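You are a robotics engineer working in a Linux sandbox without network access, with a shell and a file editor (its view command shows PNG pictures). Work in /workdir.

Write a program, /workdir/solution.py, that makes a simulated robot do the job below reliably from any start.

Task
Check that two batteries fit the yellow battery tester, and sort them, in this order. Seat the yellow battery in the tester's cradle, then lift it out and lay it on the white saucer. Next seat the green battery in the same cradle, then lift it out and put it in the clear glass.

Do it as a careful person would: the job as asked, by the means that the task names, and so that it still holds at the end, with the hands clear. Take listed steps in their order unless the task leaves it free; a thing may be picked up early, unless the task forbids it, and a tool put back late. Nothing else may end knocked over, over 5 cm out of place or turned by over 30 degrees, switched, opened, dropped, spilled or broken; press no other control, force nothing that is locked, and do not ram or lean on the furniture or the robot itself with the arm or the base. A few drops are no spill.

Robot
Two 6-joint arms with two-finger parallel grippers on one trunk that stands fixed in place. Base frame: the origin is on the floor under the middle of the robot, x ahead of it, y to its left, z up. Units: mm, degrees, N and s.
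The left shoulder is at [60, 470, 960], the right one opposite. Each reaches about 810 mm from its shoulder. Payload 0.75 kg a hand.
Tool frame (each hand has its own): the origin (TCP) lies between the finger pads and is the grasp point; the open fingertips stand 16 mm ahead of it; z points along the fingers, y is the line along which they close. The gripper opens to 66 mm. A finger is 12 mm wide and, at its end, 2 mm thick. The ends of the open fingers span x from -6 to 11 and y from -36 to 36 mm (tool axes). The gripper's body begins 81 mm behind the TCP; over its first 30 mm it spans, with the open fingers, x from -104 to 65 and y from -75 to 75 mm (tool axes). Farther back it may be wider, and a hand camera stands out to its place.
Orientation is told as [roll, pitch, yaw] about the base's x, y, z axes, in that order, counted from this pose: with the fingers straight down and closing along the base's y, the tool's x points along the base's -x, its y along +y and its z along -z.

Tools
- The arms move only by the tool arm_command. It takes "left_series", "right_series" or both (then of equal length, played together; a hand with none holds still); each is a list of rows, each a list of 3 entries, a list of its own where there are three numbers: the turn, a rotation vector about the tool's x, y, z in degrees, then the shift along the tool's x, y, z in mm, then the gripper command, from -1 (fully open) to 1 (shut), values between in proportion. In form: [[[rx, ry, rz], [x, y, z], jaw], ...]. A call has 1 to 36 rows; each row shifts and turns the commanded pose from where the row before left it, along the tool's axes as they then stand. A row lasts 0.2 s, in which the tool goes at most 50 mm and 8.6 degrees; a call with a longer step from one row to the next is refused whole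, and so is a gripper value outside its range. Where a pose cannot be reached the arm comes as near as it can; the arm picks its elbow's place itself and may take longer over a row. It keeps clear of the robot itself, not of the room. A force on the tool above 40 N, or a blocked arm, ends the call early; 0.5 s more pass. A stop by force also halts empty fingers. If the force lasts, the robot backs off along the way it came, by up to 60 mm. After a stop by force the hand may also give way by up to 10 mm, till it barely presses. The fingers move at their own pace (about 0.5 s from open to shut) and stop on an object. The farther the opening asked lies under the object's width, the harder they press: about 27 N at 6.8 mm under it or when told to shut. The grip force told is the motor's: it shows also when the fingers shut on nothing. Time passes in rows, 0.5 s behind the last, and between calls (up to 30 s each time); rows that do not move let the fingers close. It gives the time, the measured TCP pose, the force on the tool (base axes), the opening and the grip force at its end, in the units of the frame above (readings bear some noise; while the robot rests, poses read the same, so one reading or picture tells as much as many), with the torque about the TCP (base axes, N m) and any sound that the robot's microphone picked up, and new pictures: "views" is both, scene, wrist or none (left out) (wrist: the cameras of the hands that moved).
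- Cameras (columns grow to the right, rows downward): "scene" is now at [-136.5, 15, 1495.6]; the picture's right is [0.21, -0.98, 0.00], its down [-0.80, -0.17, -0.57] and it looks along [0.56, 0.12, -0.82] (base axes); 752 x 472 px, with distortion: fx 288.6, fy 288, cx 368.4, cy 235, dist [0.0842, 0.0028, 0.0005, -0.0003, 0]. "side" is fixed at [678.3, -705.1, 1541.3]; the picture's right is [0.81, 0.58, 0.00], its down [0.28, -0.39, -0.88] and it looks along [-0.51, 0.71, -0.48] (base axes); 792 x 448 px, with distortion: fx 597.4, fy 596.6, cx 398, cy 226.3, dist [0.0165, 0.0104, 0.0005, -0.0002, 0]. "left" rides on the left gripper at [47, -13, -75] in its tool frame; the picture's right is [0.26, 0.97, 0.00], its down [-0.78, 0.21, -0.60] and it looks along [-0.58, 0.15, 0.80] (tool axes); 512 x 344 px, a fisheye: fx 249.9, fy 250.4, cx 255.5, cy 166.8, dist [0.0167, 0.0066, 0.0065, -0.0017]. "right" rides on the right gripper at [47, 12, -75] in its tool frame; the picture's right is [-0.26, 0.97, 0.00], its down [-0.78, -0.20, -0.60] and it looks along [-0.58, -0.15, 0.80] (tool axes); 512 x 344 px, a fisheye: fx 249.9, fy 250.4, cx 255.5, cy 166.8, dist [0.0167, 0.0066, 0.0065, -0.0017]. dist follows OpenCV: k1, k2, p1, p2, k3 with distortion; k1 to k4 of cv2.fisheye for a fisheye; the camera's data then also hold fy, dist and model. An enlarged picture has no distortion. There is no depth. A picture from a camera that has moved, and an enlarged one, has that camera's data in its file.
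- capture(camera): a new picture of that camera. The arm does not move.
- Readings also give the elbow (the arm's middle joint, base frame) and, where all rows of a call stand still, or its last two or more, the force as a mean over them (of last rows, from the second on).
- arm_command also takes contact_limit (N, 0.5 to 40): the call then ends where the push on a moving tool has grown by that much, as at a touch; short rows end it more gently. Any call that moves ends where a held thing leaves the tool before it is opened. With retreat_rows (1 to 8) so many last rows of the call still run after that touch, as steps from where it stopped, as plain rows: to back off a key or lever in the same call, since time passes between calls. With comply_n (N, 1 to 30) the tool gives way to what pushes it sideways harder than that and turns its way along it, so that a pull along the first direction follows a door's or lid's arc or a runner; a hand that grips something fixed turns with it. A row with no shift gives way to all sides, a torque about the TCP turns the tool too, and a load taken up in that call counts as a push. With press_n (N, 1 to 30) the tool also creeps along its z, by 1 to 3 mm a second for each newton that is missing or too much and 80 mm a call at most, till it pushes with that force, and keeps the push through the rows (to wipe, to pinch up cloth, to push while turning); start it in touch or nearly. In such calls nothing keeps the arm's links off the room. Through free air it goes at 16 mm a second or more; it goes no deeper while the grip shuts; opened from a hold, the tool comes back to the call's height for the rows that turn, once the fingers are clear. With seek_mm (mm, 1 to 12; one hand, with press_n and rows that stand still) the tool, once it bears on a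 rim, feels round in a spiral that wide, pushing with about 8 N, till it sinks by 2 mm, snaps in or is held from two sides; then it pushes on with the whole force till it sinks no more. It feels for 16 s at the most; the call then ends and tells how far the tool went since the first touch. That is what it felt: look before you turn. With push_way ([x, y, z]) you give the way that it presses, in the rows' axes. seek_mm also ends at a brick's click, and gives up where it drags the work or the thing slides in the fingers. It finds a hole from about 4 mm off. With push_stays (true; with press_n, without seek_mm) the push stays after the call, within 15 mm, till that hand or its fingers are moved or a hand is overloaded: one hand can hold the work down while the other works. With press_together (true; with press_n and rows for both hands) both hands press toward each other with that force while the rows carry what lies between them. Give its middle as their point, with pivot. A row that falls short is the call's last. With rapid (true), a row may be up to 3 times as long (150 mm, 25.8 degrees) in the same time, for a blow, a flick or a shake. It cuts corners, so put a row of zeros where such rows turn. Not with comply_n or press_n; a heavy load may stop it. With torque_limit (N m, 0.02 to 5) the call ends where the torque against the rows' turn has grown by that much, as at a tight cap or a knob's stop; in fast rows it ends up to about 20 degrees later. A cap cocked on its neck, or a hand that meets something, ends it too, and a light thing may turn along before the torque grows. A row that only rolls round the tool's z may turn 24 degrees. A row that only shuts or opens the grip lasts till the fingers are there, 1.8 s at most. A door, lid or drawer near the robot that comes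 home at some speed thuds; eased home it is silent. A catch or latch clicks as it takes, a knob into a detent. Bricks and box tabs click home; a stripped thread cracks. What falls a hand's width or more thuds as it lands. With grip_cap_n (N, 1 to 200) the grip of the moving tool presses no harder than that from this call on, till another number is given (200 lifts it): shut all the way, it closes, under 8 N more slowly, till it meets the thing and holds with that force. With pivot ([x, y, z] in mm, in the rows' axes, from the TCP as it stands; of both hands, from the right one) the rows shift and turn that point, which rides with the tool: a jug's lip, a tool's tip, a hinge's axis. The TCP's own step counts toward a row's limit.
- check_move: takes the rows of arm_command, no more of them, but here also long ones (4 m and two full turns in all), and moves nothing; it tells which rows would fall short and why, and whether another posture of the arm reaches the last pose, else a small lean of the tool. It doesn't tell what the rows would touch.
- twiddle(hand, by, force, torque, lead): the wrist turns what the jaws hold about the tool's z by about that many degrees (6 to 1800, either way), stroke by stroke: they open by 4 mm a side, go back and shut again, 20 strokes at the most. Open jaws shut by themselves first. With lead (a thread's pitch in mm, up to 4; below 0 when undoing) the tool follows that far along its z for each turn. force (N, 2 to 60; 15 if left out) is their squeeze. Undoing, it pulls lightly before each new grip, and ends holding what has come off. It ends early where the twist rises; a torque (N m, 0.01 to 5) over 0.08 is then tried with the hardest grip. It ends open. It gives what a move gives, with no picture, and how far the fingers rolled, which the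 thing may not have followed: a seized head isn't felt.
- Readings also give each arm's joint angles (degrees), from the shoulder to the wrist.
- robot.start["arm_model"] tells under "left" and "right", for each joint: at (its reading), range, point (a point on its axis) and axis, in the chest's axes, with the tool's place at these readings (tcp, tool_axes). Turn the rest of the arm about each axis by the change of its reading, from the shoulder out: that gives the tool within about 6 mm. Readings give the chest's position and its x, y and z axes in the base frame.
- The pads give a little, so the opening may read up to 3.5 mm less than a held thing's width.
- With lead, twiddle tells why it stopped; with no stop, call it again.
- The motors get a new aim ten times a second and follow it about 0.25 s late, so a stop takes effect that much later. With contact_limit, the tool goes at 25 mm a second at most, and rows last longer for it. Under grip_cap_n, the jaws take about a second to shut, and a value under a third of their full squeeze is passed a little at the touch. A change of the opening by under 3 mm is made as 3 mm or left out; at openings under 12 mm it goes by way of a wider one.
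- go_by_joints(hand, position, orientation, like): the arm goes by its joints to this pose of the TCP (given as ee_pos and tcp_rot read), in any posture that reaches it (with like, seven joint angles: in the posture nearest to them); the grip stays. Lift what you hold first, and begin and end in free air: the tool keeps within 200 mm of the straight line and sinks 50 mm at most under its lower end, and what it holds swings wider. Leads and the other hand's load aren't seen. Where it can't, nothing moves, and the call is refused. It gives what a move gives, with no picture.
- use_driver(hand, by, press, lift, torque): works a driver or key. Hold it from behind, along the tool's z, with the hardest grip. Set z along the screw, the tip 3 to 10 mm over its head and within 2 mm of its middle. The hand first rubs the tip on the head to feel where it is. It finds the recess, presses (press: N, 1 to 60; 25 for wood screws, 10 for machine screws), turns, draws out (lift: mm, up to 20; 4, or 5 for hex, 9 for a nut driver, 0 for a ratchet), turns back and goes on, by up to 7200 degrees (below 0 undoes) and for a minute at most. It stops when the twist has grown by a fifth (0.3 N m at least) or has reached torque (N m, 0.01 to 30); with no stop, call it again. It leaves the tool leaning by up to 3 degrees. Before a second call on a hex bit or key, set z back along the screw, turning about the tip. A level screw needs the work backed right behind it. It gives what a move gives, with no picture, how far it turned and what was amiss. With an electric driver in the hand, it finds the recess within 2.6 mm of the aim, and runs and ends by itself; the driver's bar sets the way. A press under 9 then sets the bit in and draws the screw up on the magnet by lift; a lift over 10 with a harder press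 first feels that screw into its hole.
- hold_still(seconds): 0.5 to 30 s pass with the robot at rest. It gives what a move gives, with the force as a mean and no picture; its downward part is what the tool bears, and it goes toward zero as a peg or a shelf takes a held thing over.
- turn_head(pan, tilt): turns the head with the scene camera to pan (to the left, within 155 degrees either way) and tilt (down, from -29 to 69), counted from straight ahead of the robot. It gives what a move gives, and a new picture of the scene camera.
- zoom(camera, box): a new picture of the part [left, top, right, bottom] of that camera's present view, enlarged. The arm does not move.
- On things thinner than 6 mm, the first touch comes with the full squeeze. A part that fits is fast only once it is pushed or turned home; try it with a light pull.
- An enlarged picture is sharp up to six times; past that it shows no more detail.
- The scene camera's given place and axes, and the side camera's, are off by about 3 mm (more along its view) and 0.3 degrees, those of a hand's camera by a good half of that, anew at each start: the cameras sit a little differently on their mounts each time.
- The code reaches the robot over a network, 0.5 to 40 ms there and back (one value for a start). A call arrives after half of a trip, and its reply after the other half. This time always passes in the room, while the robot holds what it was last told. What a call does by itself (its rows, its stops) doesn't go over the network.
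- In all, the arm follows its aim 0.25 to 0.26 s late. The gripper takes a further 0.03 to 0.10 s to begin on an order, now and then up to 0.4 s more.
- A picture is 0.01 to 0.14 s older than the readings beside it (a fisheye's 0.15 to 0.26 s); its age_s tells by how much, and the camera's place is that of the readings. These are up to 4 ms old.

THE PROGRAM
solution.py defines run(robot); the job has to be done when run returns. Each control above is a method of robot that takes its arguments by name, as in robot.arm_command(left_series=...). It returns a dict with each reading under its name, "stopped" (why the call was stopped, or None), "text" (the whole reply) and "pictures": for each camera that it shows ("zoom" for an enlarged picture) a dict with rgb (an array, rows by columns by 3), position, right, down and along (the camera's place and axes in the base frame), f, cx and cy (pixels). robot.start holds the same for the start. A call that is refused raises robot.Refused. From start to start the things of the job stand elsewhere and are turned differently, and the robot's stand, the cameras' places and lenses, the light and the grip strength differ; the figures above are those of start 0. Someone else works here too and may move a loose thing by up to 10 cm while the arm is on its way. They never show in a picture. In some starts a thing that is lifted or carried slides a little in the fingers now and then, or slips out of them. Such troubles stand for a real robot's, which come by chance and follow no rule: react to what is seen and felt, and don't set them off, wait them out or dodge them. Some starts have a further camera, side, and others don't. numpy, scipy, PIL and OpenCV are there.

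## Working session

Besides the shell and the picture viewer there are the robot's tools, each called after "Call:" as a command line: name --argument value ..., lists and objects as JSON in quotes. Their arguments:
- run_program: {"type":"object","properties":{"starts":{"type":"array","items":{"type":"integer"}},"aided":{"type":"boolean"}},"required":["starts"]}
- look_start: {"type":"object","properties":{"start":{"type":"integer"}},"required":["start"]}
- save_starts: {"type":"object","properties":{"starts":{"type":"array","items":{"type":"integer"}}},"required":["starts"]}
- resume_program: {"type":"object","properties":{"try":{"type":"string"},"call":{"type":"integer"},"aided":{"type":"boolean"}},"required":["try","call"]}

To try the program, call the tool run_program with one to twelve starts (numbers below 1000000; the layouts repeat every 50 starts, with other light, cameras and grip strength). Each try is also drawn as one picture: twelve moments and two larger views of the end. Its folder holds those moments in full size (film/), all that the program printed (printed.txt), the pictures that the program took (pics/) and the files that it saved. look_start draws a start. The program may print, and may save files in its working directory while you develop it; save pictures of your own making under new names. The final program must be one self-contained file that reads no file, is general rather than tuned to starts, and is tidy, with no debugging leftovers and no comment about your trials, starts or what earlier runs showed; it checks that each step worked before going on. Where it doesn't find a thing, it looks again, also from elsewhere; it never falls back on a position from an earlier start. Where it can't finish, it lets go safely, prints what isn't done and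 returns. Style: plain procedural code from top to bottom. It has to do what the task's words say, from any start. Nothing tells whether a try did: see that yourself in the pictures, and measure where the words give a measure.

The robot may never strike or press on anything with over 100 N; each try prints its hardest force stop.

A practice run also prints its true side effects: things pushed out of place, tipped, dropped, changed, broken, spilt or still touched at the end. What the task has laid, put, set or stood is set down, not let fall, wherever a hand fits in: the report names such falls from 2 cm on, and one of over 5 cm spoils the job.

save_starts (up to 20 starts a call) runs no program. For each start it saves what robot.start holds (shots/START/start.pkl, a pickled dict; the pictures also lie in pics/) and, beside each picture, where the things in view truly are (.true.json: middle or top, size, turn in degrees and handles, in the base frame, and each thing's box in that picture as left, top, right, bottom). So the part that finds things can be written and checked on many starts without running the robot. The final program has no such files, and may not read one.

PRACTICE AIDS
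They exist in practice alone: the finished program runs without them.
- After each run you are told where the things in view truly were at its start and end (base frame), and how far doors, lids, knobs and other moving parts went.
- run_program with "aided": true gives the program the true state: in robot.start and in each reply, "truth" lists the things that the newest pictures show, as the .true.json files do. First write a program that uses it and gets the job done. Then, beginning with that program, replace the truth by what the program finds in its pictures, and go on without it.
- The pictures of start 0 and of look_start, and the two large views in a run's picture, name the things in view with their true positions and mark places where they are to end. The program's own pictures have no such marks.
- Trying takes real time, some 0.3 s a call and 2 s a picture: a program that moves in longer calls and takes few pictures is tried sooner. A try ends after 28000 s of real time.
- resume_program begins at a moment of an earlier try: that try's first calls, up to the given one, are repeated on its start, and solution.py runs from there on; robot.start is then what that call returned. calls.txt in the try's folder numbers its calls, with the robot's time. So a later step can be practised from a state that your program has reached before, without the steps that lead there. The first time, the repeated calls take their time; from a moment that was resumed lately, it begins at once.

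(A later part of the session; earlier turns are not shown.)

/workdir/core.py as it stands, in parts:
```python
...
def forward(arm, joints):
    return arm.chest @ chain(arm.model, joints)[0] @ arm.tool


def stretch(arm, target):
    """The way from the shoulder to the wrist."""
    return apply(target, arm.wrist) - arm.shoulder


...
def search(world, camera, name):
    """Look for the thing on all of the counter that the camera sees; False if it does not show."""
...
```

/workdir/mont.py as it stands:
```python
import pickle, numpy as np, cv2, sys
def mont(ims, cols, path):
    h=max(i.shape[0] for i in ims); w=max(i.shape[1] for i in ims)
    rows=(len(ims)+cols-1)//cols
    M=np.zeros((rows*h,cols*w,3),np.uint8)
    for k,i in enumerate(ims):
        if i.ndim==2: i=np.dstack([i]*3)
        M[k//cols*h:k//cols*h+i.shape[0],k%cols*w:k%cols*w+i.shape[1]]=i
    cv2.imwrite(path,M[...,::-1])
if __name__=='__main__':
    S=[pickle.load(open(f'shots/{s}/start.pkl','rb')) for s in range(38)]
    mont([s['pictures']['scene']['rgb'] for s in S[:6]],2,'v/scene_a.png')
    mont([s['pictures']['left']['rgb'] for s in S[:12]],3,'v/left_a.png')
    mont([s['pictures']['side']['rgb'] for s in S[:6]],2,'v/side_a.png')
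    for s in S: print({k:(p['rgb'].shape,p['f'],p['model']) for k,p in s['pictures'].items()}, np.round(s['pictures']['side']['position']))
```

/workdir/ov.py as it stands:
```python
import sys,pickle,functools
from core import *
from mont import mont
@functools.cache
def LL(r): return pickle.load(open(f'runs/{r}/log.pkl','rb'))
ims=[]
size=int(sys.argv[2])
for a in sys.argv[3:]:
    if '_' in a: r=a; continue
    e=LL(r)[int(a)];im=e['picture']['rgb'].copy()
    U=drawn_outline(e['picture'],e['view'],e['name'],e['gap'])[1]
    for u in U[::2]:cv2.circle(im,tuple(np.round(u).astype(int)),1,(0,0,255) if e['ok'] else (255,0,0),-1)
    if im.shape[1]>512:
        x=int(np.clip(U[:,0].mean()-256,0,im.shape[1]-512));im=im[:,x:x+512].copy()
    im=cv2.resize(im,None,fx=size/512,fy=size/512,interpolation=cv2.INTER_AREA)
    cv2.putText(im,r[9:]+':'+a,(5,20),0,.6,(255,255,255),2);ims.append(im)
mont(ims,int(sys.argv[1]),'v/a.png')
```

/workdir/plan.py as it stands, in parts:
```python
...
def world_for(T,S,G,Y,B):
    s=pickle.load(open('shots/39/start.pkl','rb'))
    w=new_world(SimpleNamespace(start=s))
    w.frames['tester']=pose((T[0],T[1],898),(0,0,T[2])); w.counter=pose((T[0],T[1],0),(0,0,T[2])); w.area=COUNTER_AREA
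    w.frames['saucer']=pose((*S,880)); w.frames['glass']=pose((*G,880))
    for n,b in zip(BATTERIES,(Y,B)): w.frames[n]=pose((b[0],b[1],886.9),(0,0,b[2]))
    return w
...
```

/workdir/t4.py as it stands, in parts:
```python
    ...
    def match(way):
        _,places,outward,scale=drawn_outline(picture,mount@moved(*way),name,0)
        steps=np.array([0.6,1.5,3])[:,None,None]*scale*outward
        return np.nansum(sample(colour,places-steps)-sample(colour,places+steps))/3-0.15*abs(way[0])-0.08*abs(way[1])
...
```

```bash
cd /workdir && grep -v '^    J' runs/025_start39/log.txt | grep -v "fingers ok" | cut -c1-230 | sed -n 1,220p
```

```text
>> search ['scene', 'tester'] call 1
  M0 scene tester ok share 0.96 chi 9 d [ -7.  -17.2  11.9  -0.1   0.1   5.1] at [570.1  71.8 898. ] err 
>> stand_back ['left'] call 3
>> travel ['left'] call 3
>> stand_back ['right'] call 4
>> travel ['right'] call 4
  M1 scene tester ok share 0.95 chi 1 d [-1.7 -2.1  2.4 -0.1  0.2  0.1] at [570.4  71.6 898. ] err 
>> search ['scene', 'saucer'] call 7
  M2 scene saucer ok share 1.00 chi 2 d [ 7.1  3.3 -6.7  0.1 -0.5 -0. ] at [ 462.6 -137.4  880. ] err 
>> search ['scene', 'glass'] call 9
  M3 scene glass ok share 0.76 chi 1 d [ 5.3  5.9 -4.8  0.  -0.3  0. ] at [659.  142.5 880. ] err 
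>> search ['scene', 'yellow battery'] call 11
  M4 scene yellow battery ok share 1.00 chi 1 d [ 1.  -0.2  0.3 -0.  -0.4 -3.9] at [373.4 -36.1 886.9] err 
>> search ['scene', 'green battery'] call 13
  M5 scene green battery ok share 1.00 chi 1 d [ 2.3 -1.1 -0.9 -0.  -0.1 -3.8] at [657.5 261.4 886.9] err 
>> travel ['left'] call 16
  go [ 504.3   97.2 1035.9] miss [-0.5  1.5 -1.1] tilt [ 0.3 -0.3  0.2] F 17 c18
  M7 scene tester ok share 0.97 chi 1 d [-1.6 -1.9  2.2 -0.1  0.2 -0. ] at [569.2  72.1 898. ] err 
  M9 left tester ok share 0.98 chi 2 d [-0.9 -6.2  2.9 -2.2 -0.1  2.2] at [569.5  71.5 898. ] err [ 0.   0.2  0.4 -1.  -0.6 -2.5]
>> travel ['left'] call 20
  M10 scene tester ok share 0.98 chi 1 d [-1.2 -1.5  1.7 -0.1  0.2  0. ] at [569.6  71.5 898. ] err 
  M12 left tester ok share 0.98 chi 2 d [ 0.   0.3 -1.   0.2  0.2  0.1] at [569.4  71.6 898. ] err [-0.   0.1  0.5 -0.8 -0.6 -2.6]
>> sort_battery ['left', 'yellow battery', 'saucer'] call 23
  M13 scene yellow battery ok share 1.00 chi 0 d [-0.2  0.2  0.3 -0.  -0.3 -0.1] at [373.8 -36.7 886.9] err 
  M14 scene glass FAIL share 0.00 chi 0 d [ 0.  0. -0. -0. -0.  0.] at [658.6 141.8 880. ] err 
>> search ['scene', 'glass'] call 25
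>> pick ['left', 'yellow battery', 0] call 26
  choose left [  9. -24. -97.] [  57.6   42.2   57.3    3.1   65.8 -102.1] reach 558
  gap 27.0 -> 27.1 F 0.1
>> travel ['left'] call 27
  M16 left yellow battery ok share 0.98 chi 6 d [-1.5 -1.6 -3.3 -0.  -0.1  0.2] at [372.7 -36.8 886.9] err [-0.  -0.3  0.8 -0.7 -0.5 -2.5]
  go [372.7 -37.1 900. ] miss [-0.6  2.1 -2.3] tilt [-1.7  0.3  0. ] F 4 c30
  M18 left yellow battery ok share 0.98 chi 2 d [-0.5 -0.3 -1.8  0.   0.1  0.1] at [372.3 -36.6 886.8] err [-0.1 -0.5  0.9 -0.7 -0.4 -2.6]
  go [372.3 -36.9 903.4] miss [ 1.3 -1.2  3. ] tilt [-0.5  0.   0.1] F 7 c32
  go [372.3 -36.9 900.4] miss [ 0.6  0.4 -0.5] tilt [-1.   0.1  0.1] F 6 c33
  go [372.3 -36.9 888. ] miss [0.5 1.  0.5] tilt [-0.3 -0.2  0.1] F 26 c34
  gap 0 -> 12.5 F 32.8
  go [372.5 -38.2 916.6] miss [ 1.  -1.5  5.2] tilt [-1.2  0.3  0.2] F 16 c36
  M19 scene tester FAIL share 0.01 chi 0 d [-0.  -0.   0.   0.   0.  -0.2] at [567.3  72.3 898.1] err 
>> search ['scene', 'tester'] call 37
  M20 scene glass ok share 0.76 chi 1 d [ 4.1  5.8 -5.5  0.1 -0.4  0. ] at [656.6 142.9 880. ] err 
>> seat ['left', 'yellow battery'] call 39
  choose left [ 30. -30. -91.] [ 37.4  45.9  49.3   3.5  60.1 -98.1] reach 573
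>> travel ['left'] call 39
  go [371.5 -36.8 921.5] miss [-1.2  1.2  0.8] tilt [-0.4  0.2  0.1] F 10 c40
  M21 left tester ok share 1.00 chi 3 d [-0.6  1.   1.6  0.4  0.1  0.1] at [567.6  73.5 898.2] err [-0.1 -0.3  0.9 -0.5 -0.5 -2.7]
  held moved 2.0 [ 5.9  0.  11.4] [100.    0.   -0.1]
  go [566.3  71.5 922.6] miss [-0.2 -1.5 -0.7] tilt [-0.2  0.2 -0.1] F 31 c44
  M22 left tester ok share 0.96 chi 2 d [ 0.8 -0.1  0.1  0.   0.1 -0.1] at [568.6  72.7 898.2] err [-0.2 -0.2  0.6 -0.4 -0.3 -2.8]
  go [567.1  70.8 923.1] miss [ 0.4  0.7 -0.7] tilt [-1.6  0.3  0.1] F 8 c46
  go [567.1  70.8 912.9] miss [-0.1 -0.1  0.6] tilt [-0.7  0.  -0.2] F 31 c47
>> let_go ['left', 'yellow battery', 23.0] call 47
   RELEASE mid [568.7  72.8 912.9] low 905.9 axis [70. 72. -0.] toolz [ 31. -30. -90.]
  gap 23.0 -> 22.7 F 0.2
  go [567.2  70.9 942.3] miss [-0.4  0.4  1.6] tilt [-2.1  0.1  0.2] F 10 c49
>> sort_battery ['left', 'yellow battery', 'saucer'] call 49
  M23 scene tester ok share 0.89 chi 1 d [-0.5 -2.2  1.1 -0.   0.1 -0. ] at [568.   71.6 898.2] err 
  M24 scene yellow battery ok share 0.90 chi 0 d [-1.1 -1.5 -1.   0.  -0.   0.1] at [567.9  71.1 904.9] err 
  M25 scene glass FAIL share 0.00 chi 0 d [-0. -0.  0.  0.  0. -0.] at [657.5 142.5 880. ] err 
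>> search ['scene', 'glass'] call 52
>> pick ['left', 'yellow battery', 0] call 53
  choose left [ 30. -30. -91.] [ 37.5  46.5  48.5   3.3  60.2 -97.9] reach 574
  gap 27.0 -> 26.6 F 0.0
  M27 left tester ok share 0.94 chi 1 d [ 0.2  1.2 -0.3  0.1  0.1 -0.1] at [568.4  71.9 898.1] err [-0.1 -0.2  0.7 -0.4 -0.3 -2.7]
  go [568.7  70.4 923.8] miss [-1.1  1.7 -5.9] tilt [-2.6  0.2  0.1] F 24 c56
  M29 left tester ok share 0.94 chi 0 d [ 0.1  0.  -0.1  0.1  0.1 -0. ] at [568.5  71.9 898.1] err [-0.1 -0.2  0.7 -0.4 -0.3 -2.7]
  go [568.8  70.4 929.8] miss [-0.9  1.7 -2.2] tilt [-2.6  0.2  0.1] F 3 c58
  go [568.8  70.4 932. ] miss [-1.7  0.   0.2] tilt [-2.5  0.3  0.2] F 4 c59
  go [568.8  70.4 931.8] miss [ 1.3 -0.5 -0.2] tilt [-1.7  0.2  0.1] F 21 c60
  go [568.8  70.4 932. ] miss [-1.   1.1 -1.8] tilt [-2.5  0.2  0.1] F 17 c61
  go [568.8  70.4 902.8] miss [-1.8  2.6 -6.8] tilt [-1.  -0.1 -0.1] F 20 c62
  gap 16.5 -> 16.5 F 0.0
  gap 0 -> 12.5 F 33.6
  go [571.1  68.3 936.4] miss [ 0.6 -0.5  8.4] tilt [-1.1  0.1  0.1] F 9 c65
  M30 scene saucer ok share 1.00 chi 2 d [ 5.5  3.3 -6.6  0.1 -0.5 -0. ] at [ 462.  -137.6  880. ] err 
  M31 scene glass FAIL share 0.00 chi 0 d [ 0.  0. -0. -0. -0.  0.] at [657.7 142.5 880. ] err 
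>> search ['scene', 'glass'] call 67
>> lay_on_saucer ['left', 'yellow battery'] call 68
  choose left [ 39. -59. -71.] [ 56.9  55.6  40.3  -0.5  39.1 -82.9] reach 587
>> travel ['left'] call 68
  go [ 462.5 -138.2  935.1] miss [ 2.1 -2.2  7.5] tilt [ 1.   0.1 -0.1] F 35 c70
  M32 left saucer ok share 0.73 chi 3 d [ 0.6 -1.8 -1.1 -0.   0.8  0.1] at [ 462.1 -138.   880. ] err [-0.2 -0.3  0.7 -0.3 -0.3 -2.8]
  go [ 462.5 -138.4  909.8] miss [-1.8  1.1 -2.7] tilt [-1.7 -0.2 -0.1] F 34 c72
  go [ 462.5 -138.4  899.8] miss [-0.9  0.6 -1.2] tilt [-0.4 -0.1 -0. ] F 37 c73
>> let_go ['left', 'yellow battery', 20.5] call 73
   RELEASE mid [ 463.  -138.6  901.6] low 892.8 axis [79. 61. -8.] toolz [ 39. -59. -70.]
  gap 20.5 -> 20.5 F 0.0
  go [ 463.5 -139.   936.2] miss [-0.4  1.6 -3.8] tilt [-2.6 -0.4  0. ] F 15 c75
>> sort_battery ['left', 'yellow battery', 'saucer'] call 75
  M33 scene saucer ok share 0.71 chi 0 d [ 0.7  1.4 -1.3  0.4  0.1  0. ] at [ 462.4 -137.2  880. ] err 
  M34 scene tester FAIL share 0.14 chi 0 d [ 2.7  0.  -0.  -0.  -0.  -0.1] at [568.4  71.8 898.2] err 
>> search ['scene', 'tester'] call 77
  M35 scene yellow battery FAIL share 0.00 chi 0 d [0. 0. 0. 0. 0. 0.] at [ 463.  -138.6  891.9] err 
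  M36 left yellow battery ok share 0.69 chi 13 d [  1.1 -17.9  -3.7   0.2  -0.2   1.1] at [ 474.3 -151.3  891.8] err [-0.2 -0.5  0.8 -0.3 -0.3 -2.8]
>> sort_battery ['left', 'green battery', 'glass'] call 80
  M37 scene tester FAIL share 0.10 chi 0 d [ 2.7 -0.  -0.  -0.   0.  -0.1] at [568.   71.6 898.2] err 
  M38 left tester FAIL share 0.10 chi 0 d [ 2.7 -0.  -0.  -0.   0.  -0.1] at [568.   71.6 898.2] err [-0.2 -0.5  0.8 -0.3 -0.3 -2.8]
>> search ['scene', 'tester'] call 82
>> search ['left', 'tester'] call 83
>> travel ['left'] call 84
  M39 scene tester ok share 0.97 chi 1 d [ 1.3 -1.8  1.8 -0.1  0.1  0.1] at [569.6  69.6 898.2] err 
  M40 scene green battery ok share 1.00 chi 0 d [ 1.4 -0.7 -1.2 -0.   0.  -0.1] at [655.6 260.9 886.9] err 
  M41 scene glass ok share 0.77 chi 0 d [-0.4  0.5 -0.9  0.1 -0.2  0. ] at [656.3 142.6 880. ] err 
>> pick ['left', 'green battery', 0] call 88
  choose left [ 30.  -8. -95.] [19.7 50.1 43.1 -1.8 69.  62.9] reach 583
  gap 27.0 -> 27.5 F 0.0
>> travel ['left'] call 89
  M43 left green battery ok share 0.91 chi 3 d [ 2.9 -0.   1.9 -0.3 -0.4  0.4] at [655.9 261.4 886.9] err [-0.  -0.5  1.  -0.3 -0.3 -2.9]
  go [655.7 260.8 900.8] miss [ 0.9 -1.5  2. ] tilt [ 0.3  0.1 -0.1] F 34 c92
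  M45 left green battery ok share 0.90 chi 0 d [ 0.1  0.  -0.3 -0.  -0.4  0.2] at [655.9 261.4 886.9] err [-0.  -0.5  1.  -0.2 -0.2 -2.9]
  go [655.7 260.9 899.1] miss [0.5 1.1 2.6] tilt [ 0.6 -0.1 -0. ] F 28 c94
  go [655.7 260.9 888.8] miss [ 0.8  0.1 -1.4] tilt [-0.1 -0.   0.3] F 6 c95
  gap 0 -> 12.5 F 32.8
  go [655.4 260.8 920. ] miss [ 2.  -0.3  3.5] tilt [ 1.2 -0.6 -0.1] F 31 c97
  M46 scene tester ok share 0.96 chi 1 d [-1.  -1.1  1.3 -0.1  0.1  0. ] at [569.5  70.  898.3] err 
  M47 scene glass ok share 0.77 chi 2 d [ 5.4  6.4 -5.9 -0.1 -0.4  0. ] at [657.3 142.4 880. ] err 
>> seat ['left', 'green battery'] call 99
  choose left [ 42. -17. -89.] [40.6 45.8 49.2 -9.8 59.8 91.5] reach 573
>> travel ['left'] call 99
  M48 left tester ok share 0.97 chi 4 d [-2.  -1.8 -0.4 -0.2  0.2 -0.1] at [569.5  69.7 898.3] err [-0.1 -0.2  0.4 -0.3 -0.2 -2.9]
  held moved 1.0 [ 2.3  0.  15.2] [-98.4   0.   17.6]
  go [567.6  69.2 926. ] miss [ 0.  -0.6  0.8] tilt [-0.2  0.2  0.2] F 31 c103
  M49 left tester ok share 0.96 chi 1 d [ 0.3 -0.4 -0.  -0.2 -0.1  0. ] at [569.7  69.7 898.3] err [-0.1 -0.2  0.4 -0.3 -0.1 -3. ]
  go [567.6  69.3 913.9] miss [0.1 1.  0.9] tilt [ 0.2 -0.   0.2] F 32 c105
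>> let_go ['left', 'green battery', 23.0] call 105
   RELEASE mid [569.6  68.7 910.2] low 903.2 axis [70. 71.  0.] toolz [ 42. -17. -89.]
  gap 23.0 -> 22.7 F 0.0
  go [567.8  68.1 943.2] miss [ 0.5 -1.   3.9] tilt [ 1.6 -0.2 -0.2] F 9 c107
>> sort_battery ['left', 'green battery', 'glass'] call 107
  M50 scene tester ok share 0.91 chi 1 d [-1.2 -1.4  1.7 -0.   0.1  0.1] at [569.6  69.7 898.3] err 
  M51 scene green battery ok share 0.90 chi 0 d [ 2.7  0.3  0.  -0.   0.  -0.1] at [571.1  70.5 904.9] err 
  M52 scene glass FAIL share 0.00 chi 0 d [-0. -0.  0.  0.  0.  0.] at [657.7 141.8 880. ] err 
>> search ['scene', 'glass'] call 110
>> pick ['left', 'green battery', 35] call 111
  choose left [ 65.  17. -74.] [ 50.7  53.3  41.4 -40.3  70.1 113.3] reach 585
  gap 27.0 -> 26.6 F 0.0
>> travel ['left'] call 112
  M54 left tester ok share 0.86 chi 1 d [ 0.3 -0.4 -0.5 -0.  -0.  -0.5] at [569.6  69.4 898.3] err [-0.1 -0.1  0.3 -0.4  0.1 -2.9]
  go [560.   57.4 926. ] miss [ 0.  -0.3  1. ] tilt [ 0.6  0.2 -0.1] F 30 c115
  M56 left tester ok share 0.86 chi 0 d [ 0.2 -0.2  0.1 -0.1  0.  -0. ] at [569.7  69.3 898.3] err [-0.1 -0.1  0.2 -0.4  0.1 -2.9]
  go [560.1  57.4 905. ] miss [-1.8  1.7 -7.4] tilt [ 0.7  0.  -0.3] F 19 c117
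  gap 16.5 -> 16.5 F 0.0
  gap 0 -> 12.3 F 33.2
  go [561.6  55.8 939.4] miss [ 1.4 -0.7 10.5] tilt [0.6 0.3 0.7] F 10 c120
  M57 scene glass FAIL share 0.38 chi 0 d [-1.2 -1.5  0.5  0.2 -0.2  0. ] at [657.8 141.7 880. ] err 
>> search ['scene', 'glass'] call 121
  M58 scene glass FAIL share 0.40 chi 0 d [ 1.4 -0.7  0.9  0.2 -0.1  0. ] at [654.7 142.8 880. ] err 
>> put_in_glass ['left', 'green battery'] call 123
  held moved 7.9 [-2.5  0.  19.4] [-78.7   0.   61.7]
  choose left [ 50. -50. -71.] [ 25.   45.4  47.5  19.7  45.5 151.6] reach 576
>> travel ['left'] call 124
  go [ 560.2   56.6 1027.1] miss [ 11.9 -14.1   1.6] tilt [ 0.6  0.1 -0.6] F 9 c125
  held moved 0.0 [-2.5  0.  19.4] [-78.7   0.   61.7]
  M59 left glass FAIL share 0.31 chi 0 d [-0.   1.4 -0.1 -0.  -0.   0. ] at [657.8 141.7 880. ] err [-0.1 -0.1  0.2 -0.4  0.1 -2.9]
  M60 scene glass ok share 0.75 chi 1 d [ 3.5  5.  -4.7  0.1 -0.5  0. ] at [657.9 141.7 880. ] err 
Trying again: the glass was not where it had been seen
>> recover ['left', 1] call 129
>> sort_battery ['left', 'green battery', 'glass'] call 129
>> put_in_glass ['left', 'green battery'] call 129
  held moved 0.0 [-2.5  0.  19.4] [-78.7   0.   61.7]
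  choose left [ 50. -50. -71.] [ 25.   45.5  47.5  19.7  45.5 151.6] reach 576
>> travel ['left'] call 130
  !! call 131 166.4 stopped in row 8 (left hand): the force on the tool passed its limit at 40 N (the readings are from after the stop); the commanded pose is now the measured one [] [663.5, 132.9, 1030.6] 12.3 [-7.1, 2.8, -2.8]
Trying again: stopped in row 8 (left hand): the force on the tool passed its limit at 40 N (the readings are from after the stop); the commanded pose is now the measured one
>> recover ['left', 2] call 131
>> sort_battery ['left', 'green battery', 'glass'] call 131
  M61 scene glass ok share 0.74 chi 1 d [ 3.4  4.9 -4.7  0.1 -0.4  0. ] at [657.9 141.7 880. ] err 
>> put_in_glass ['left', 'green battery'] call 132
  held moved 0.0 [-2.5  0.  19.4] [-78.7   0.   61.7]
  choose left [ 68. -18. -71.] [  32.1   44.9   48.4  -17.5   44.3 -154.9] reach 574
>> travel ['left'] call 133
  !! call 134 169.3 stopped in row 10 (left hand): the force on the tool passed its limit at 40 N (the readings are from after the stop); the commanded pose is now the measured one [] [661.2, 132.7, 1043.8] 12.3 [-25.2, 11.6, -10.
Trying again: stopped in row 10 (left hand): the force on the tool passed its limit at 40 N (the readings are from after the stop); the commanded pose is now the measured one
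>> recover ['left', 3] call 134
>> travel ['left'] call 134
  !! call 135 170.6 stopped in row 4 (left hand): the force on the tool passed its limit at 40 N (the readings are from after the stop); the commanded pose is now the measured one [] [655.0, 129.5, 1049.3] 12.3 [-8.4, 3.3, -0.9]
Trying again: stopped in row 4 (left hand): the force on the tool passed its limit at 40 N (the readings are from after the stop); the commanded pose is now the measured one
>> recover ['left', 4] call 135
>> sort_battery ['left', 'green battery', 'glass'] call 135
  M62 scene glass ok share 0.76 chi 1 d [ 3.4  4.8 -4.7  0.  -0.4  0. ] at [657.9 141.7 880. ] err 
>> put_in_glass ['left', 'green battery'] call 136
  held moved 0.0 [-2.5  0.  19.4] [-78.7   0.   61.7]
  choose left [ 50. -50. -71.] [ 25.   45.4  47.5  19.7  45.5 151.5] reach 576
>> travel ['left'] call 137
  held moved 0.0 [-2.5  0.  19.4] [-78.7   0.   61.7]
  M63 left glass FAIL share 0.45 chi 0 d [ 0.2  1.2 -0.4  0.  -0.   0.1] at [657.9 141.7 880. ] err [-0.1 -0.1  0.2 -0.4  0.1 -2.9]
  M64 scene glass ok share 0.76 chi 1 d [ 3.3  4.6 -4.4  0.1 -0.4  0. ] at [658.  141.7 879.9] err 
Trying again: the glass was not where it had been seen
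>> recover ['left', 5] call 141
>> sort_battery ['left', 'green battery', 'glass'] call 141
>> put_in_glass ['left', 'green battery'] call 141
  held moved 0.0 [-2.5  0.  19.4] [-78.7   0.   61.7]
  choose left [ 68. -18. -71.] [  32.1   45.    48.4  -17.5   44.3 -154.9] reach 574
>> travel ['left'] call 142
  !! call 143 182.0 stopped in row 33 (left hand): the force on the tool passed its limit at 40 N (the readings are from after the stop); the commanded pose is now the measured one [] [661.7, 133.9, 1038.2] 12.3 [-26.3, 13.0, -10.
Trying again: stopped in row 33 (left hand): the force on the tool passed its limit at 40 N (the readings are from after the stop); the commanded pose is now the measured one
>> recover ['left', 6] call 143
>> travel ['left'] call 143
>> search ['scene', 'tester'] call 144
  M65 scene tester ok share 0.98 chi 2 d [-2.4 -5.7  2.  -0.1  0.1  1.4] at [571.8  66.4 898. ] err 
>> search ['scene', 'saucer'] call 146
  M66 scene saucer ok share 1.00 chi 2 d [ 6.2  3.6 -6.1  0.1 -0.5  0. ] at [ 461.6 -138.3  880. ] err 
>> search ['scene', 'glass'] call 148
  M67 scene glass ok share 0.82 chi 0 d [ 0.2 -0.3  0.8  0.3 -0.2  0. ] at [657.  142.6 880. ] err 
>> search ['scene', 'yellow battery'] call 150
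  M68 scene yellow battery ok share 1.00 chi 1 d [-0.5 -0.5  0.4 -0.  -0.3  3. ] at [ 470.6 -151.3  891.9] err 
>> sort_battery ['left', 'green battery', 'glass'] call 152
>> put_in_glass ['left', 'green battery'] call 152
  held moved 0.0 [-2.5  0.  19.4] [-78.7   0.   61.7]
  choose left [ 66. -38. -64.] [28.5 40.9 57.7  2.  31.4 -2.6] reach 557
>> travel ['left'] call 153
  held moved 0.0 [-2.5  0.  19.4] [-78.7   0.   61.7]
  M69 left glass ok share 0.55 chi 1 d [ 1.   1.8 -0.4 -0.   0.1 -0.6] at [657.4 142.7 880. ] err [-0.1 -0.2  0.3 -0.5  0.3 -2.5]
  go [672.2 134.2 988.2] miss [-1.1  0.3 -1.9] tilt [-0.2 -0.4 -0.3] F 19 c157
  M70 left glass FAIL share 0.47 chi 1 d [-0.5 -0.2  0.3 -0.2  0.3 -0.5] at [657.4 142.7 880. ] err [-0.1 -0.2  0.3 -0.5  0.3 -2.5]
  M71 scene glass ok share 0.76 chi 1 d [ 3.9  4.7 -4.8 -0.1 -0.2  0. ] at [657.5 142.2 880. ] err 
Trying again: the glass was not where it had been seen
>> recover ['left', 7] call 159
  go [ 673.3  133.9 1015.1] miss [-0.2  0.1  5.1] tilt [-0.  -2.2  0.5] F 24 c160
>> sort_battery ['left', 'green battery', 'glass'] call 160
```

View /workdir/runs/025_start39/film.png

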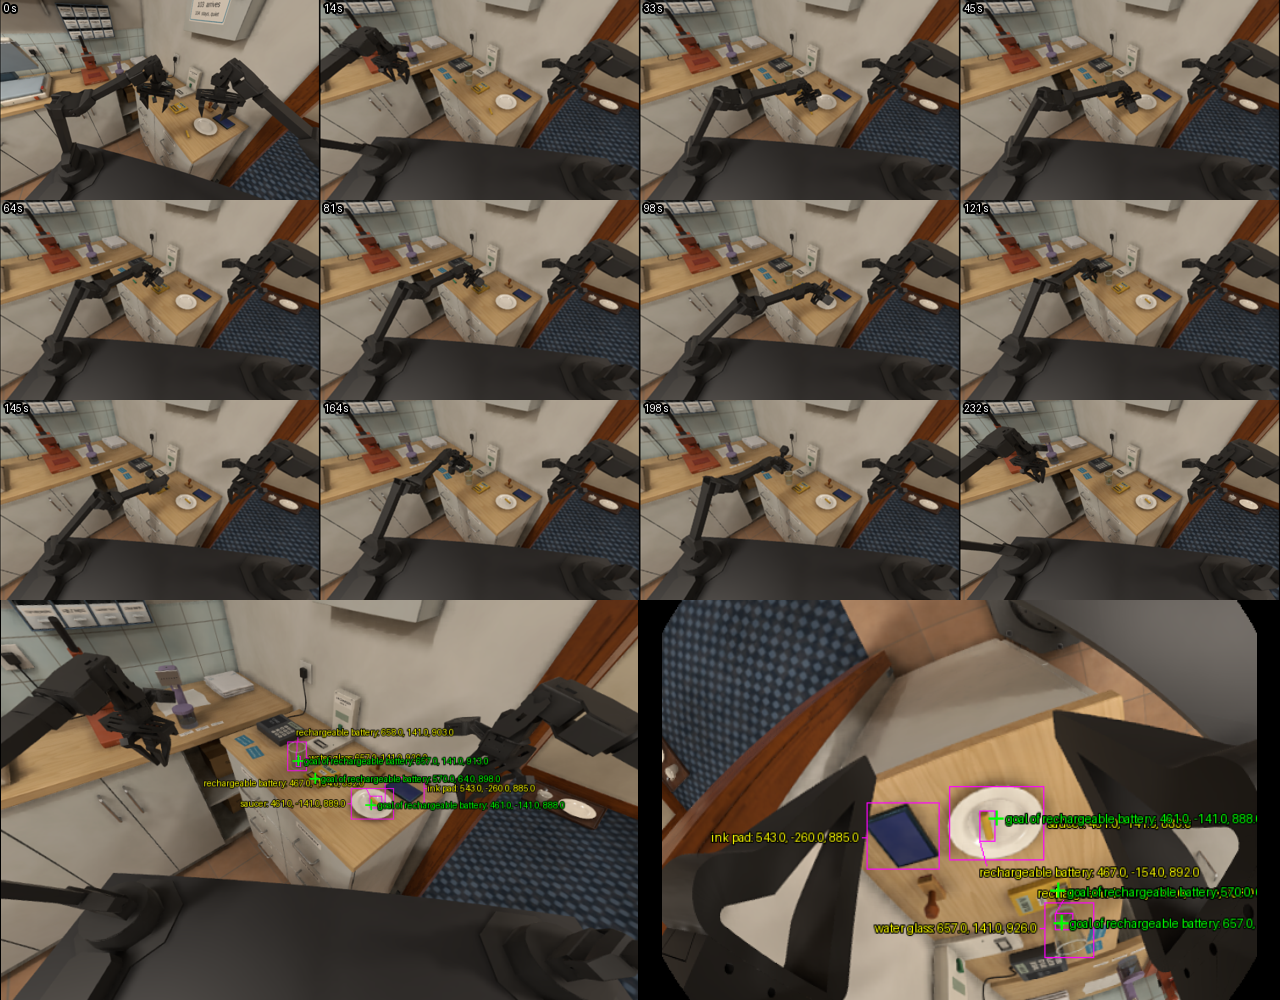

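```bash
cd /workdir && python ov.py 3 500 025_start39 59 63 69 70 72 74; grep -v '^    J' runs/025_start39/log.txt | grep -v "fingers ok" | cut -c1-200 | sed -n '221,260p'; grep -h "choose\|RELEASE\|!!\|held moved" runs/025_start89/log.txt runs/025_start139/log.txt | sed 's/the force on the tool.*measured one//' | cut -c1-150
```

```text
  M72 scene glass ok share 0.77 chi 1 d [ 3.4  4.6 -4.1  0.1 -0.4  0. ] at [657.9 142.1 880. ] err 
>> put_in_glass ['left', 'green battery'] call 161
  held moved 0.0 [-2.5  0.  19.4] [-78.7   0.   61.7]
  choose left [ 66. -38. -64.] [28.4 41.2 57.3  2.  31.6 -2.6] reach 558
>> travel ['left'] call 162
  held moved 0.0 [-2.5  0.  19.4] [-78.7   0.   61.7]
  M73 left glass ok share 0.65 chi 0 d [-0.6 -0.1  0.1 -0.4  0.2 -0.2] at [657.9 142.2 880. ] err [-0.  -0.2  0.3 -0.6  0.1 -2.4]
  go [672.7 133.7 988.2] miss [-0.2  1.4 -1.9] tilt [ 0.4 -0.1  0.2] F 8 c166
  M74 left glass FAIL share 0.44 chi 0 d [-0.1 -0.1  0.3 -0.2  0.1 -0.5] at [657.9 142.2 880. ] err [-0.  -0.2  0.3 -0.6  0.1 -2.4]
  M75 scene glass ok share 0.76 chi 1 d [ 3.1  4.6 -4.9 -0.1 -0.1  0. ] at [657.4 142.2 880. ] err 
Trying again: the glass was not where it had been seen
>> recover ['left', 8] call 168
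  go [ 672.9  132.3 1015. ] miss [-1.2 -1.2  5.1] tilt [-0.6 -2.2 -0. ] F 10 c169
>> sort_battery ['left', 'green battery', 'glass'] call 169
  M76 scene glass ok share 0.79 chi 1 d [ 3.5  4.6 -4.1  0.1 -0.3  0. ] at [657.9 142.1 880. ] err 
>> put_in_glass ['left', 'green battery'] call 170
  held moved 0.0 [-2.5  0.  19.4] [-78.7   0.   61.7]
  choose left [ 77.   0. -64.] [ 35.8  47.5  45.5 -36.4  49.2  50.7] reach 579
>> travel ['left'] call 171
  held moved 0.0 [-2.5  0.  19.4] [-78.7   0.   61.7]
  M77 left glass ok share 0.74 chi 1 d [ 1.6  1.1  0.5  0.5 -0.8  0.4] at [658.  142.1 880. ] err [-0.1 -0.2  0.3 -0.1  0.3 -3. ]
  go [ 675.   142.2 1005.9] miss [-0.3  0.1  2.7] tilt [0.3 0.3 0.2] F 34 c175
  go [675.  142.2 988.2] miss [-0.4  0.7 -1.3] tilt [-0.  -0.3 -0.2] F 36 c176
  M78 left glass ok share 0.64 chi 1 d [ 0.2  0.  -0.2  0.2 -0.5  0.2] at [657.9 142.2 880. ] err [-0.1 -0.2  0.3  0.   0.3 -3.2]
  go [674.9 142.2 979. ] miss [-0.7 -0.2 -2.9] tilt [ 0.1 -0.6 -0.2] F 20 c178
  M79 left glass ok share 0.55 chi 1 d [-0.2 -0.1 -0.6  0.  -0.2 -0.2] at [657.8 142.2 880. ] err [-0.1 -0.2  0.1  0.1  0.5 -3.2]
  go [674.8 142.2 964. ] miss [ 1.2  2.1 -7.1] tilt [-0.3  0.4  0.2] F 30 c180
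>> let_go ['left', 'green battery', 18.5] call 180
   RELEASE mid [683.1 140.2 970.8] low 959.0 axis [98.  0. 20.] toolz [ 76.   1. -65.]
  gap 18.5 -> 18.7 F 0.1
  go [672.8 140.4 978.2] miss [-1.8 -1.8  7.6] tilt [ 0.5 -0.4  0. ] F 22 c182
  go [ 674.6  142.2 1025.7] miss [ 4.  -3.4 -2.5] tilt [-0.1 -0.1 -0.4] F 39 c183
>> sort_battery ['left', 'green battery', 'glass'] call 183
  M80 scene glass ok share 0.88 chi 1 d [ 2.   4.7 -4.   0.2 -0.4  0. ] at [657.6 143.2 880. ] err 
>> sort_battery ['left', 'yellow battery', 'saucer'] call 185
  M81 scene saucer ok share 1.00 chi 2 d [ 4.8  2.9 -5.8  0.1 -0.5 -0. ] at [ 461.6 -138.3  880. ] err 
  M82 scene tester ok share 0.98 chi 1 d [-1.5 -1.7  2.  -0.1  0.1  0. ] at [571.7  66.4 898. ] err 
  M83 scene yellow battery ok share 1.00 chi 0 d [-0.1  0.1  0.1 -0.  -0.3  0.2] at [ 470.7 -151.3  891.9] err 
>> lay_aside ['left'] call 188
>> stand_back ['left'] call 188
  choose left [ 10. -24. -97.] [  57.5   42.1   57.5    3.    65.7 -101.8] reach 557
  choose left [ 30. -29. -91.] [ 37.3  45.6  49.5   3.2  60.  -98. ] reach 572
  held moved 1.0 [ 4.2  0.  12.4] [100.    0.    0.3]
   RELEASE mid [569.7  72.7 912.1] low 905.0 axis [70. 71.  1.] toolz [ 32. -30. -90.]
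  choose left [ 30. -29. -91.] [ 37.2  46.3  48.9   3.4  60.1 -98.1] reach 574
  choose left [ 39. -59. -71.] [ 56.7  55.1  41.2  -0.4  38.7 -83.1] reach 585
   RELEASE mid [ 461.9 -137.1  897.4] low 888.5 axis [79. 61. -9.] toolz [ 38. -59. -71.]
  choose left [ 30.  -7. -95.] [19.5 50.1 43.  -1.8 69.1 63. ] reach 583
  choose left [ 42. -17. -89.] [40.4 45.1 50.6 -9.6 59.1 91.4] reach 570
  held moved 0.0 [ 3.   0.  14.6] [-98.5   0.   17.3]
   RELEASE mid [570.1  72.2 911.3] low 904.3 axis [70. 71.  0.] toolz [ 42. -17. -89.]
  choose left [ 65.  17. -74.] [ 50.7  52.3  43.3 -40.5  69.4 114. ] reach 582
  held moved 4.0 [-6.2  0.  22.1] [-78.3   0.   62.2]
  choose left [ 50. -50. -71.] [ 24.9  45.6  47.3  19.5  45.5 151.8] reach 576
  held moved 0.0 [-6.2  0.  22.1] [-78.3   0.   62.2]
  held moved 0.0 [-6.2  0.  22.1] [-78.3   0.   62.2]
  choose left [ 50. -50. -71.] [ 24.8  45.8  46.9  19.5  45.7 151.9] reach 577
  held moved 0.0 [-6.2  0.  22.1] [-78.3   0.   62.2]
  held moved 0.0 [-6.2  0.  22.1] [-78.3   0.   62.2]
  choose left [ 68. -18. -71.] [  31.8   45.7   47.1  -17.4   44.8 -155.1] reach 576
  !! call 143 178.2 stopped in row 18 (left hand):  [] [661.3, 137.5, 1042.7] 12.8 [-10.0, 4.4, -3.0]
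  held moved 0.0 [-6.2  0.  22.1] [-78.3   0.   62.2]
  choose left [ 68. -18. -71.] [  31.8   45.    48.4  -17.5   44.2 -155. ] reach 574
  held moved 0.0 [-6.2  0.  22.1] [-78.3   0.   62.2]
  held moved 0.0 [-6.2  0.  22.1] [-78.3   0.   62.2]
  choose left [ 68. -18. -71.] [  31.8   44.9   48.6  -17.6   44.2 -154.9] reach 574
  !! call 159 196.7 stopped in row 5 (left hand):  [] [666.1, 137.8, 1038.2] 12.8 [-13.3, 8.2, -5.8]
  held moved 0.0 [-6.2  0.  22.1] [-78.3   0.   62.2]
  choose left [ 50. -50. -71.] [ 24.7  45.6  47.3  19.6  45.6 151.6] reach 576
  !! call 162 200.5 stopped in row 14 (left hand):  [] [663.3, 139.0, 1042.7] 12.8 [-8.9, 4.4, -5.0]
  held moved 0.0 [-6.2  0.  22.1] [-78.3   0.   62.2]
  choose left [ 68. -18. -71.] [  32.    44.8   48.7  -17.7   44.2 -154.6] reach 574
  held moved 0.0 [-6.2  0.  22.1] [-78.3   0.   62.2]
  held moved 0.0 [-6.2  0.  22.1] [-78.3   0.   62.2]
  choose left [ 67. -38. -64.] [28.3 39.6 59.8  1.8 30.7 -2.4] reach 552
  !! call 178 217.3 stopped in row 6 (left hand):  [] [667.3, 137.6, 1030.3] 12.8 [-16.0, 9.2, -7.4]
  held moved 0.0 [-6.2  0.  22.1] [-78.3   0.   62.2]
  choose left [ 67. -38. -64.] [28.2 39.6 59.8  2.  30.7 -2.6] reach 552
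  !! call 181 219.3 stopped in row 4 (left hand):  [] [663.9, 139.2, 1038.8] 12.8 [-2.0, 1.2, -1.7]
  held moved 0.0 [-6.2  0.  22.1] [-78.3   0.   62.2]
  choose left [ 50. -50. -71.] [ 24.8  45.2  47.9  19.6  45.2 151.7] reach 575
  held moved 0.0 [-6.2  0.  22.1] [-78.3   0.   62.2]
  held moved 0.0 [-6.2  0.  22.1] [-78.3   0.   62.2]
  choose left [ 50. -50. -71.] [ 24.8  45.7  47.1  19.6  45.6 151.8] reach 576
  !! call 198 240.5 stopped in row 4 (left hand):  [] [661.6, 133.4, 1038.3] 12.8 [-27.2, 12.1, -9.7]
  held moved 0.0 [-6.2  0.  22.1] [-78.3   0.   62.2]
  choose left [ 77.   1. -64.] [ 35.9  46.4  47.4 -37.   48.9  51.7] reach 576
  held moved 0.0 [-6.2  0.  22.1] [-78.3   0.   62.2]
   RELEASE mid [686.6 142.5 974.1] low 962.2 axis [98.  0. 20.] toolz [ 77.   0. -64.]
  choose left [  9. -24. -97.] [  58.1   42.4   57.     2.9   65.9 -101.5] reach 558
  choose left [ 30. -30. -91.] [ 37.9  45.7  49.5   3.4  60.1 -97.7] reach 572
  held moved 2.0 [ 6.9  0.  12.4] [100.    0.   -0.3]
   RELEASE mid [567.7  69.  910.6] low 903.5 axis [70. 71.  0.] toolz [ 31. -31. -90.]
  choose left [ 24. -24. -94.] [ 37.4  43.4  52.9   2.9  63.9 -98.7] reach 566
  choose left [ 24. -24. -94.] [ 37.3  43.4  53.    3.   63.8 -99. ] reach 566
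  choose left [ 24. -24. -94.] [36.7 43.6 52.5  3.3 64.1 80.3] reach 567
  choose left [ 30. -30. -91.] [ 37.9  46.7  48.1   3.2  60.4 -97.7] reach 575
  choose left [ 39. -59. -71.] [ 57.1  55.9  39.7  -0.5  39.4 -82.7] reach 587
   RELEASE mid [ 459.9 -138.4  896.5] low 887.8 axis [78. 62. -8.] toolz [ 39. -59. -71.]
  choose left [ 30.  -8. -95.] [19.9 50.3 42.5 -1.8 69.3 62.9] reach 583
  choose left [ 42. -17. -89.] [40.9 45.8 49.6 -9.8 59.5 91.5] reach 572
  held moved 0.0 [ 2.4  0.  13.5] [-98.5   0.   17.5]
   RELEASE mid [567.5  68.7 912.3] low 905.3 axis [71. 71.  0.] toolz [ 42. -17. -89.]
  choose left [ 65.  17. -74.] [ 51.   52.9  42.2 -40.4  69.8 113.6] reach 584
  held moved 2.5 [-7.   0.  22.2] [-81.9   0.   57.4]
  choose left [ 50. -50. -71.] [ 25.3  45.6  47.2  19.2  45.5 152.3] reach 576
  held moved 0.0 [-7.   0.  22.2] [-81.9   0.   57.4]
  held moved 0.0 [-7.   0.  22.2] [-81.9   0.   57.4]
  choose left [ 50. -50. -71.] [ 25.2  45.6  47.2  19.2  45.5 152.3] reach 576
  held moved 0.0 [-7.   0.  22.2] [-81.9   0.   57.4]
  held moved 0.0 [-7.   0.  22.2] [-81.9   0.   57.4]
  choose left [ 68. -18. -71.] [  32.4   45.4   47.6  -17.8   44.8 -154.5] reach 576
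  !! call 166 200.7 stopped in row 14 (left hand):  [] [658.6, 136.0, 1042.3] 12.3 [-2.1, 0.6, 0.6]
  !! call 167 201.9 stopped in row 4 (left hand):  [] [655.5, 136.7, 1048.8] 12.3 [-8.0, 3.8, 0.6]
  held moved 0.0 [-7.   0.  22.2] [-81.9   0.   57.4]
  choose left [ 50. -50. -71.] [ 25.3  45.6  47.2  19.2  45.5 152.3] reach 576
  held moved 0.0 [-7.   0.  22.2] [-81.9   0.   57.4]
  held moved 0.0 [-7.   0.  22.2] [-81.9   0.   57.4]
  choose left [ 68. -18. -71.] [  32.4   45.3   47.8  -17.9   44.7 -154.4] reach 575
  !! call 175 212.5 stopped in row 24 (left hand):  [] [660.3, 135.3, 1042.1] 12.5 [-17.6, 8.0, -6.7]
  held moved 0.0 [-7.   0.  22.2] [-81.9   0.   57.4]
  choose left [ 68. -18. -71.] [  32.4   44.8   48.6  -18.    44.4 -154.3] reach 574
  held moved 0.0 [-7.   0.  22.2] [-81.9   0.   57.4]
  held moved 0.0 [-7.   0.  22.2] [-81.9   0.   57.4]
  choose left [ 50. -50. -71.] [ 25.2  45.2  47.8  19.4  45.2 152.1] reach 575
  !! call 191 230.4 stopped in row 5 (left hand):  [] [664.9, 141.0, 1036.9] 12.5 [-15.5, 10.8, -7.6]
  held moved 0.0 [-7.   0.  22.2] [-81.9   0.   57.4]
  choose left [ 67. -38. -64.] [28.7 39.8 59.5  1.4 30.8 -1.8] reach 553
  !! call 194 233.2 stopped in row 9 (left hand):  [] [662.2, 137.0, 1034.8] 12.5 [-25.5, 16.2, -9.4]
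  held moved 0.0 [-7.   0.  22.2] [-81.9   0.   57.4]
  choose left [ 67. -38. -64.] [28.8 39.7 59.7  1.3 30.7 -1.7] reach 553
  held moved 0.0 [-7.   0.  22.2] [-81.9   0.   57.4]
  held moved 0.0 [-7.   0.  22.2] [-81.9   0.   57.4]
  choose left [ 77.   0. -64.] [ 36.4  46.9  46.4 -37.   49.5  51.7] reach 578
  held moved 1.9 [-6.5  0.  22.8] [-78.7   0.   61.6]
   RELEASE mid [684.7 140.  974.5] low 962.5 axis [98.  2. 20.] toolz [ 76.   1. -65.]
```

View /workdir/v/a.png

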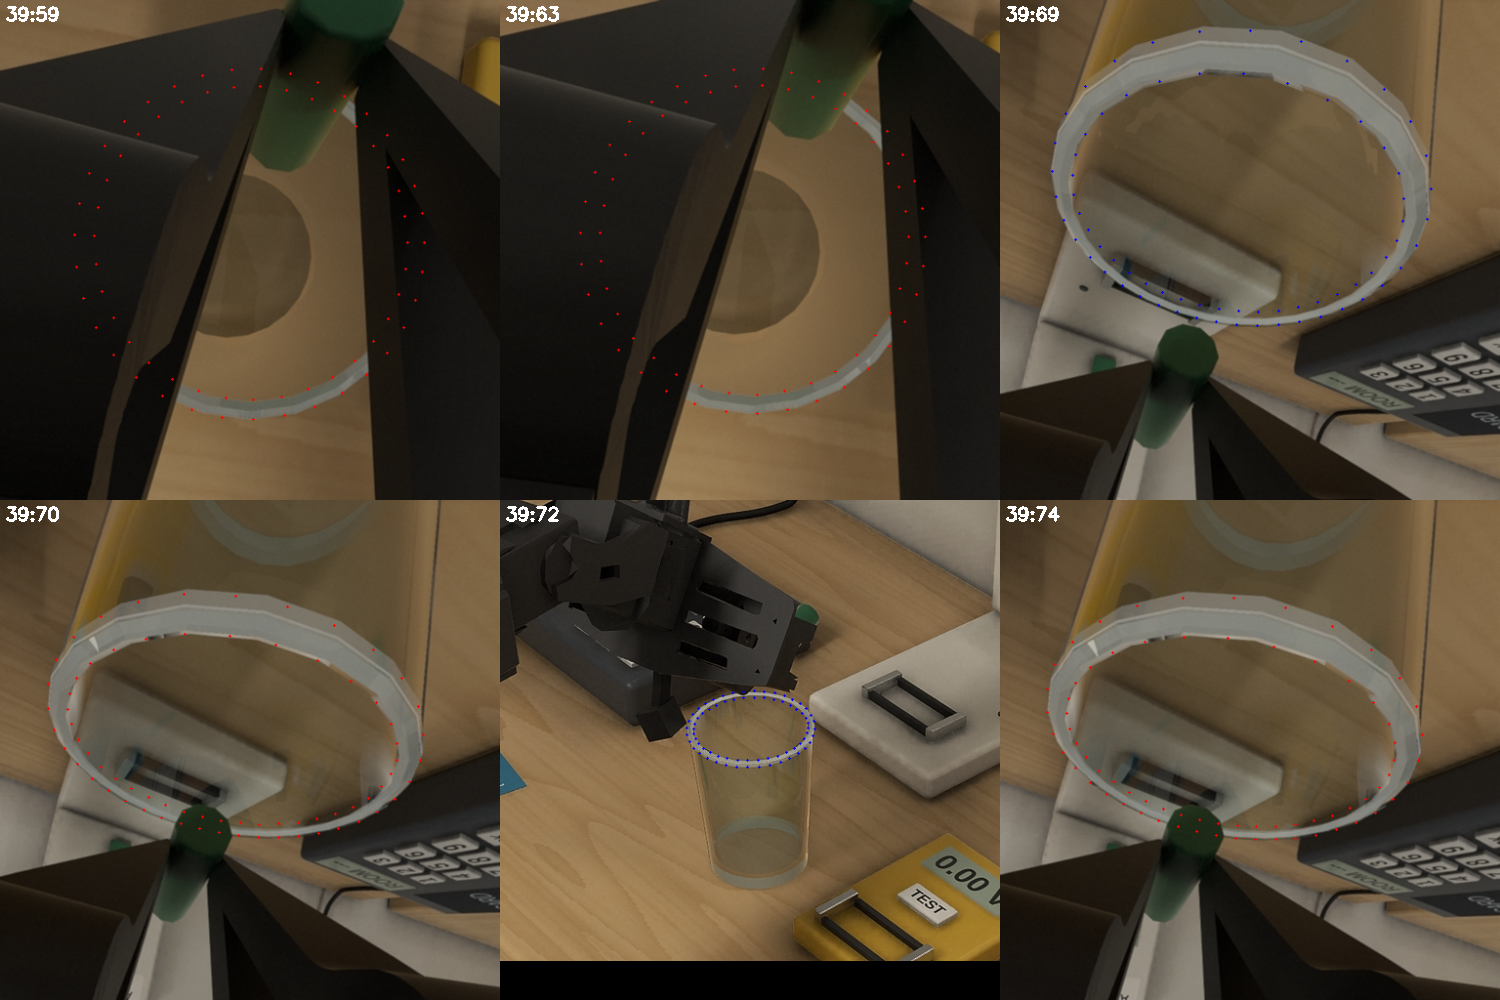

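```bash
cd /workdir && python - <<'E'
import glob,re,collections,pickle
import numpy as np
d=collections.defaultdict(list)
for f in glob.glob('runs/0[12]*/log.txt'):
    el=None
    for l in open(f):
        m=re.search(r' el (\d+)',l)
        if m: el=int(m.group(1))
        m=re.match(r'  go .* F (\d+) c',l)
        if m and el is not None: d[el//2*2].append(int(m.group(1)))
from plan import *
w=world_for((567,69,-45),(461,-141),(658,140),(370,-39,21),(657,260,41)); a=w.arms['left']
print(a.wrist)
for k in sorted(d):
    if k<66:
        v=np.array(d[k]); print(k,'reach %.0f'%norm(stretch(a,forward(a,(0,40,k+.5,0,60,0)))),len(v),np.sort(v)[-8:])
E
grep -h "stopped in row" runs/02[01]*/printed.txt runs/01[6-9]*/log.txt | grep '!!' | sed 's/the force on the tool.*measured one//' | cut -c1-150 | head -30
```

```text
[  -0.1   -0.  -199.8]
32 reach 595 16 [21 24 25 28 34 36 39 39]
34 reach 593 1 [33]
36 reach 591 2 [34 34]
38 reach 589 10 [13 15 15 23 27 31 37 40]
40 reach 586 20 [31 32 34 34 35 36 36 41]
42 reach 583 28 [30 30 30 31 31 34 37 39]
44 reach 581 13 [11 11 11 22 29 31 33 37]
46 reach 577 21 [20 20 21 23 28 31 34 37]
48 reach 574 32 [30 31 31 31 31 31 32 32]
50 reach 571 16 [23 23 23 25 25 26 27 31]
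52 reach 567 11 [10 10 10 11 12 16 24 28]
54 reach 563 15 [10 10 12 18 19 19 24 26]
56 reach 559 51 [24 25 25 26 26 26 28 29]
58 reach 555 91 [26 26 26 26 26 27 27 28]
60 reach 551 119 [26 26 26 26 27 27 28 28]
62 reach 546 53 [22 23 23 24 25 25 27 28]
64 reach 542 48 [21 23 24 24 25 26 27 27]
  !! call 105 129.7 stopped in row 6 (left hand): the held thing left the tool; the commanded pose is now the measured one ['stopped in row 6 (left ha
  !! call 29 28.9 stopped in row 6 (left hand): the held thing left the tool; the commanded pose is now the measured one ['stopped in row 6 (left hand
  !! call 88 95.1 stopped in row 5 (left hand): the held thing left the tool; the commanded pose is now the measured one ['stopped in row 5 (left hand
  !! call 55 59.9 stopped in row 9 (left hand): the held thing left the tool; the commanded pose is now the measured one ['stopped in row 9 (left hand
  !! call 66 62.8 stopped in row 6 (left hand): the held thing left the tool; the commanded pose is now the measured one ['stopped in row 6 (left hand
```

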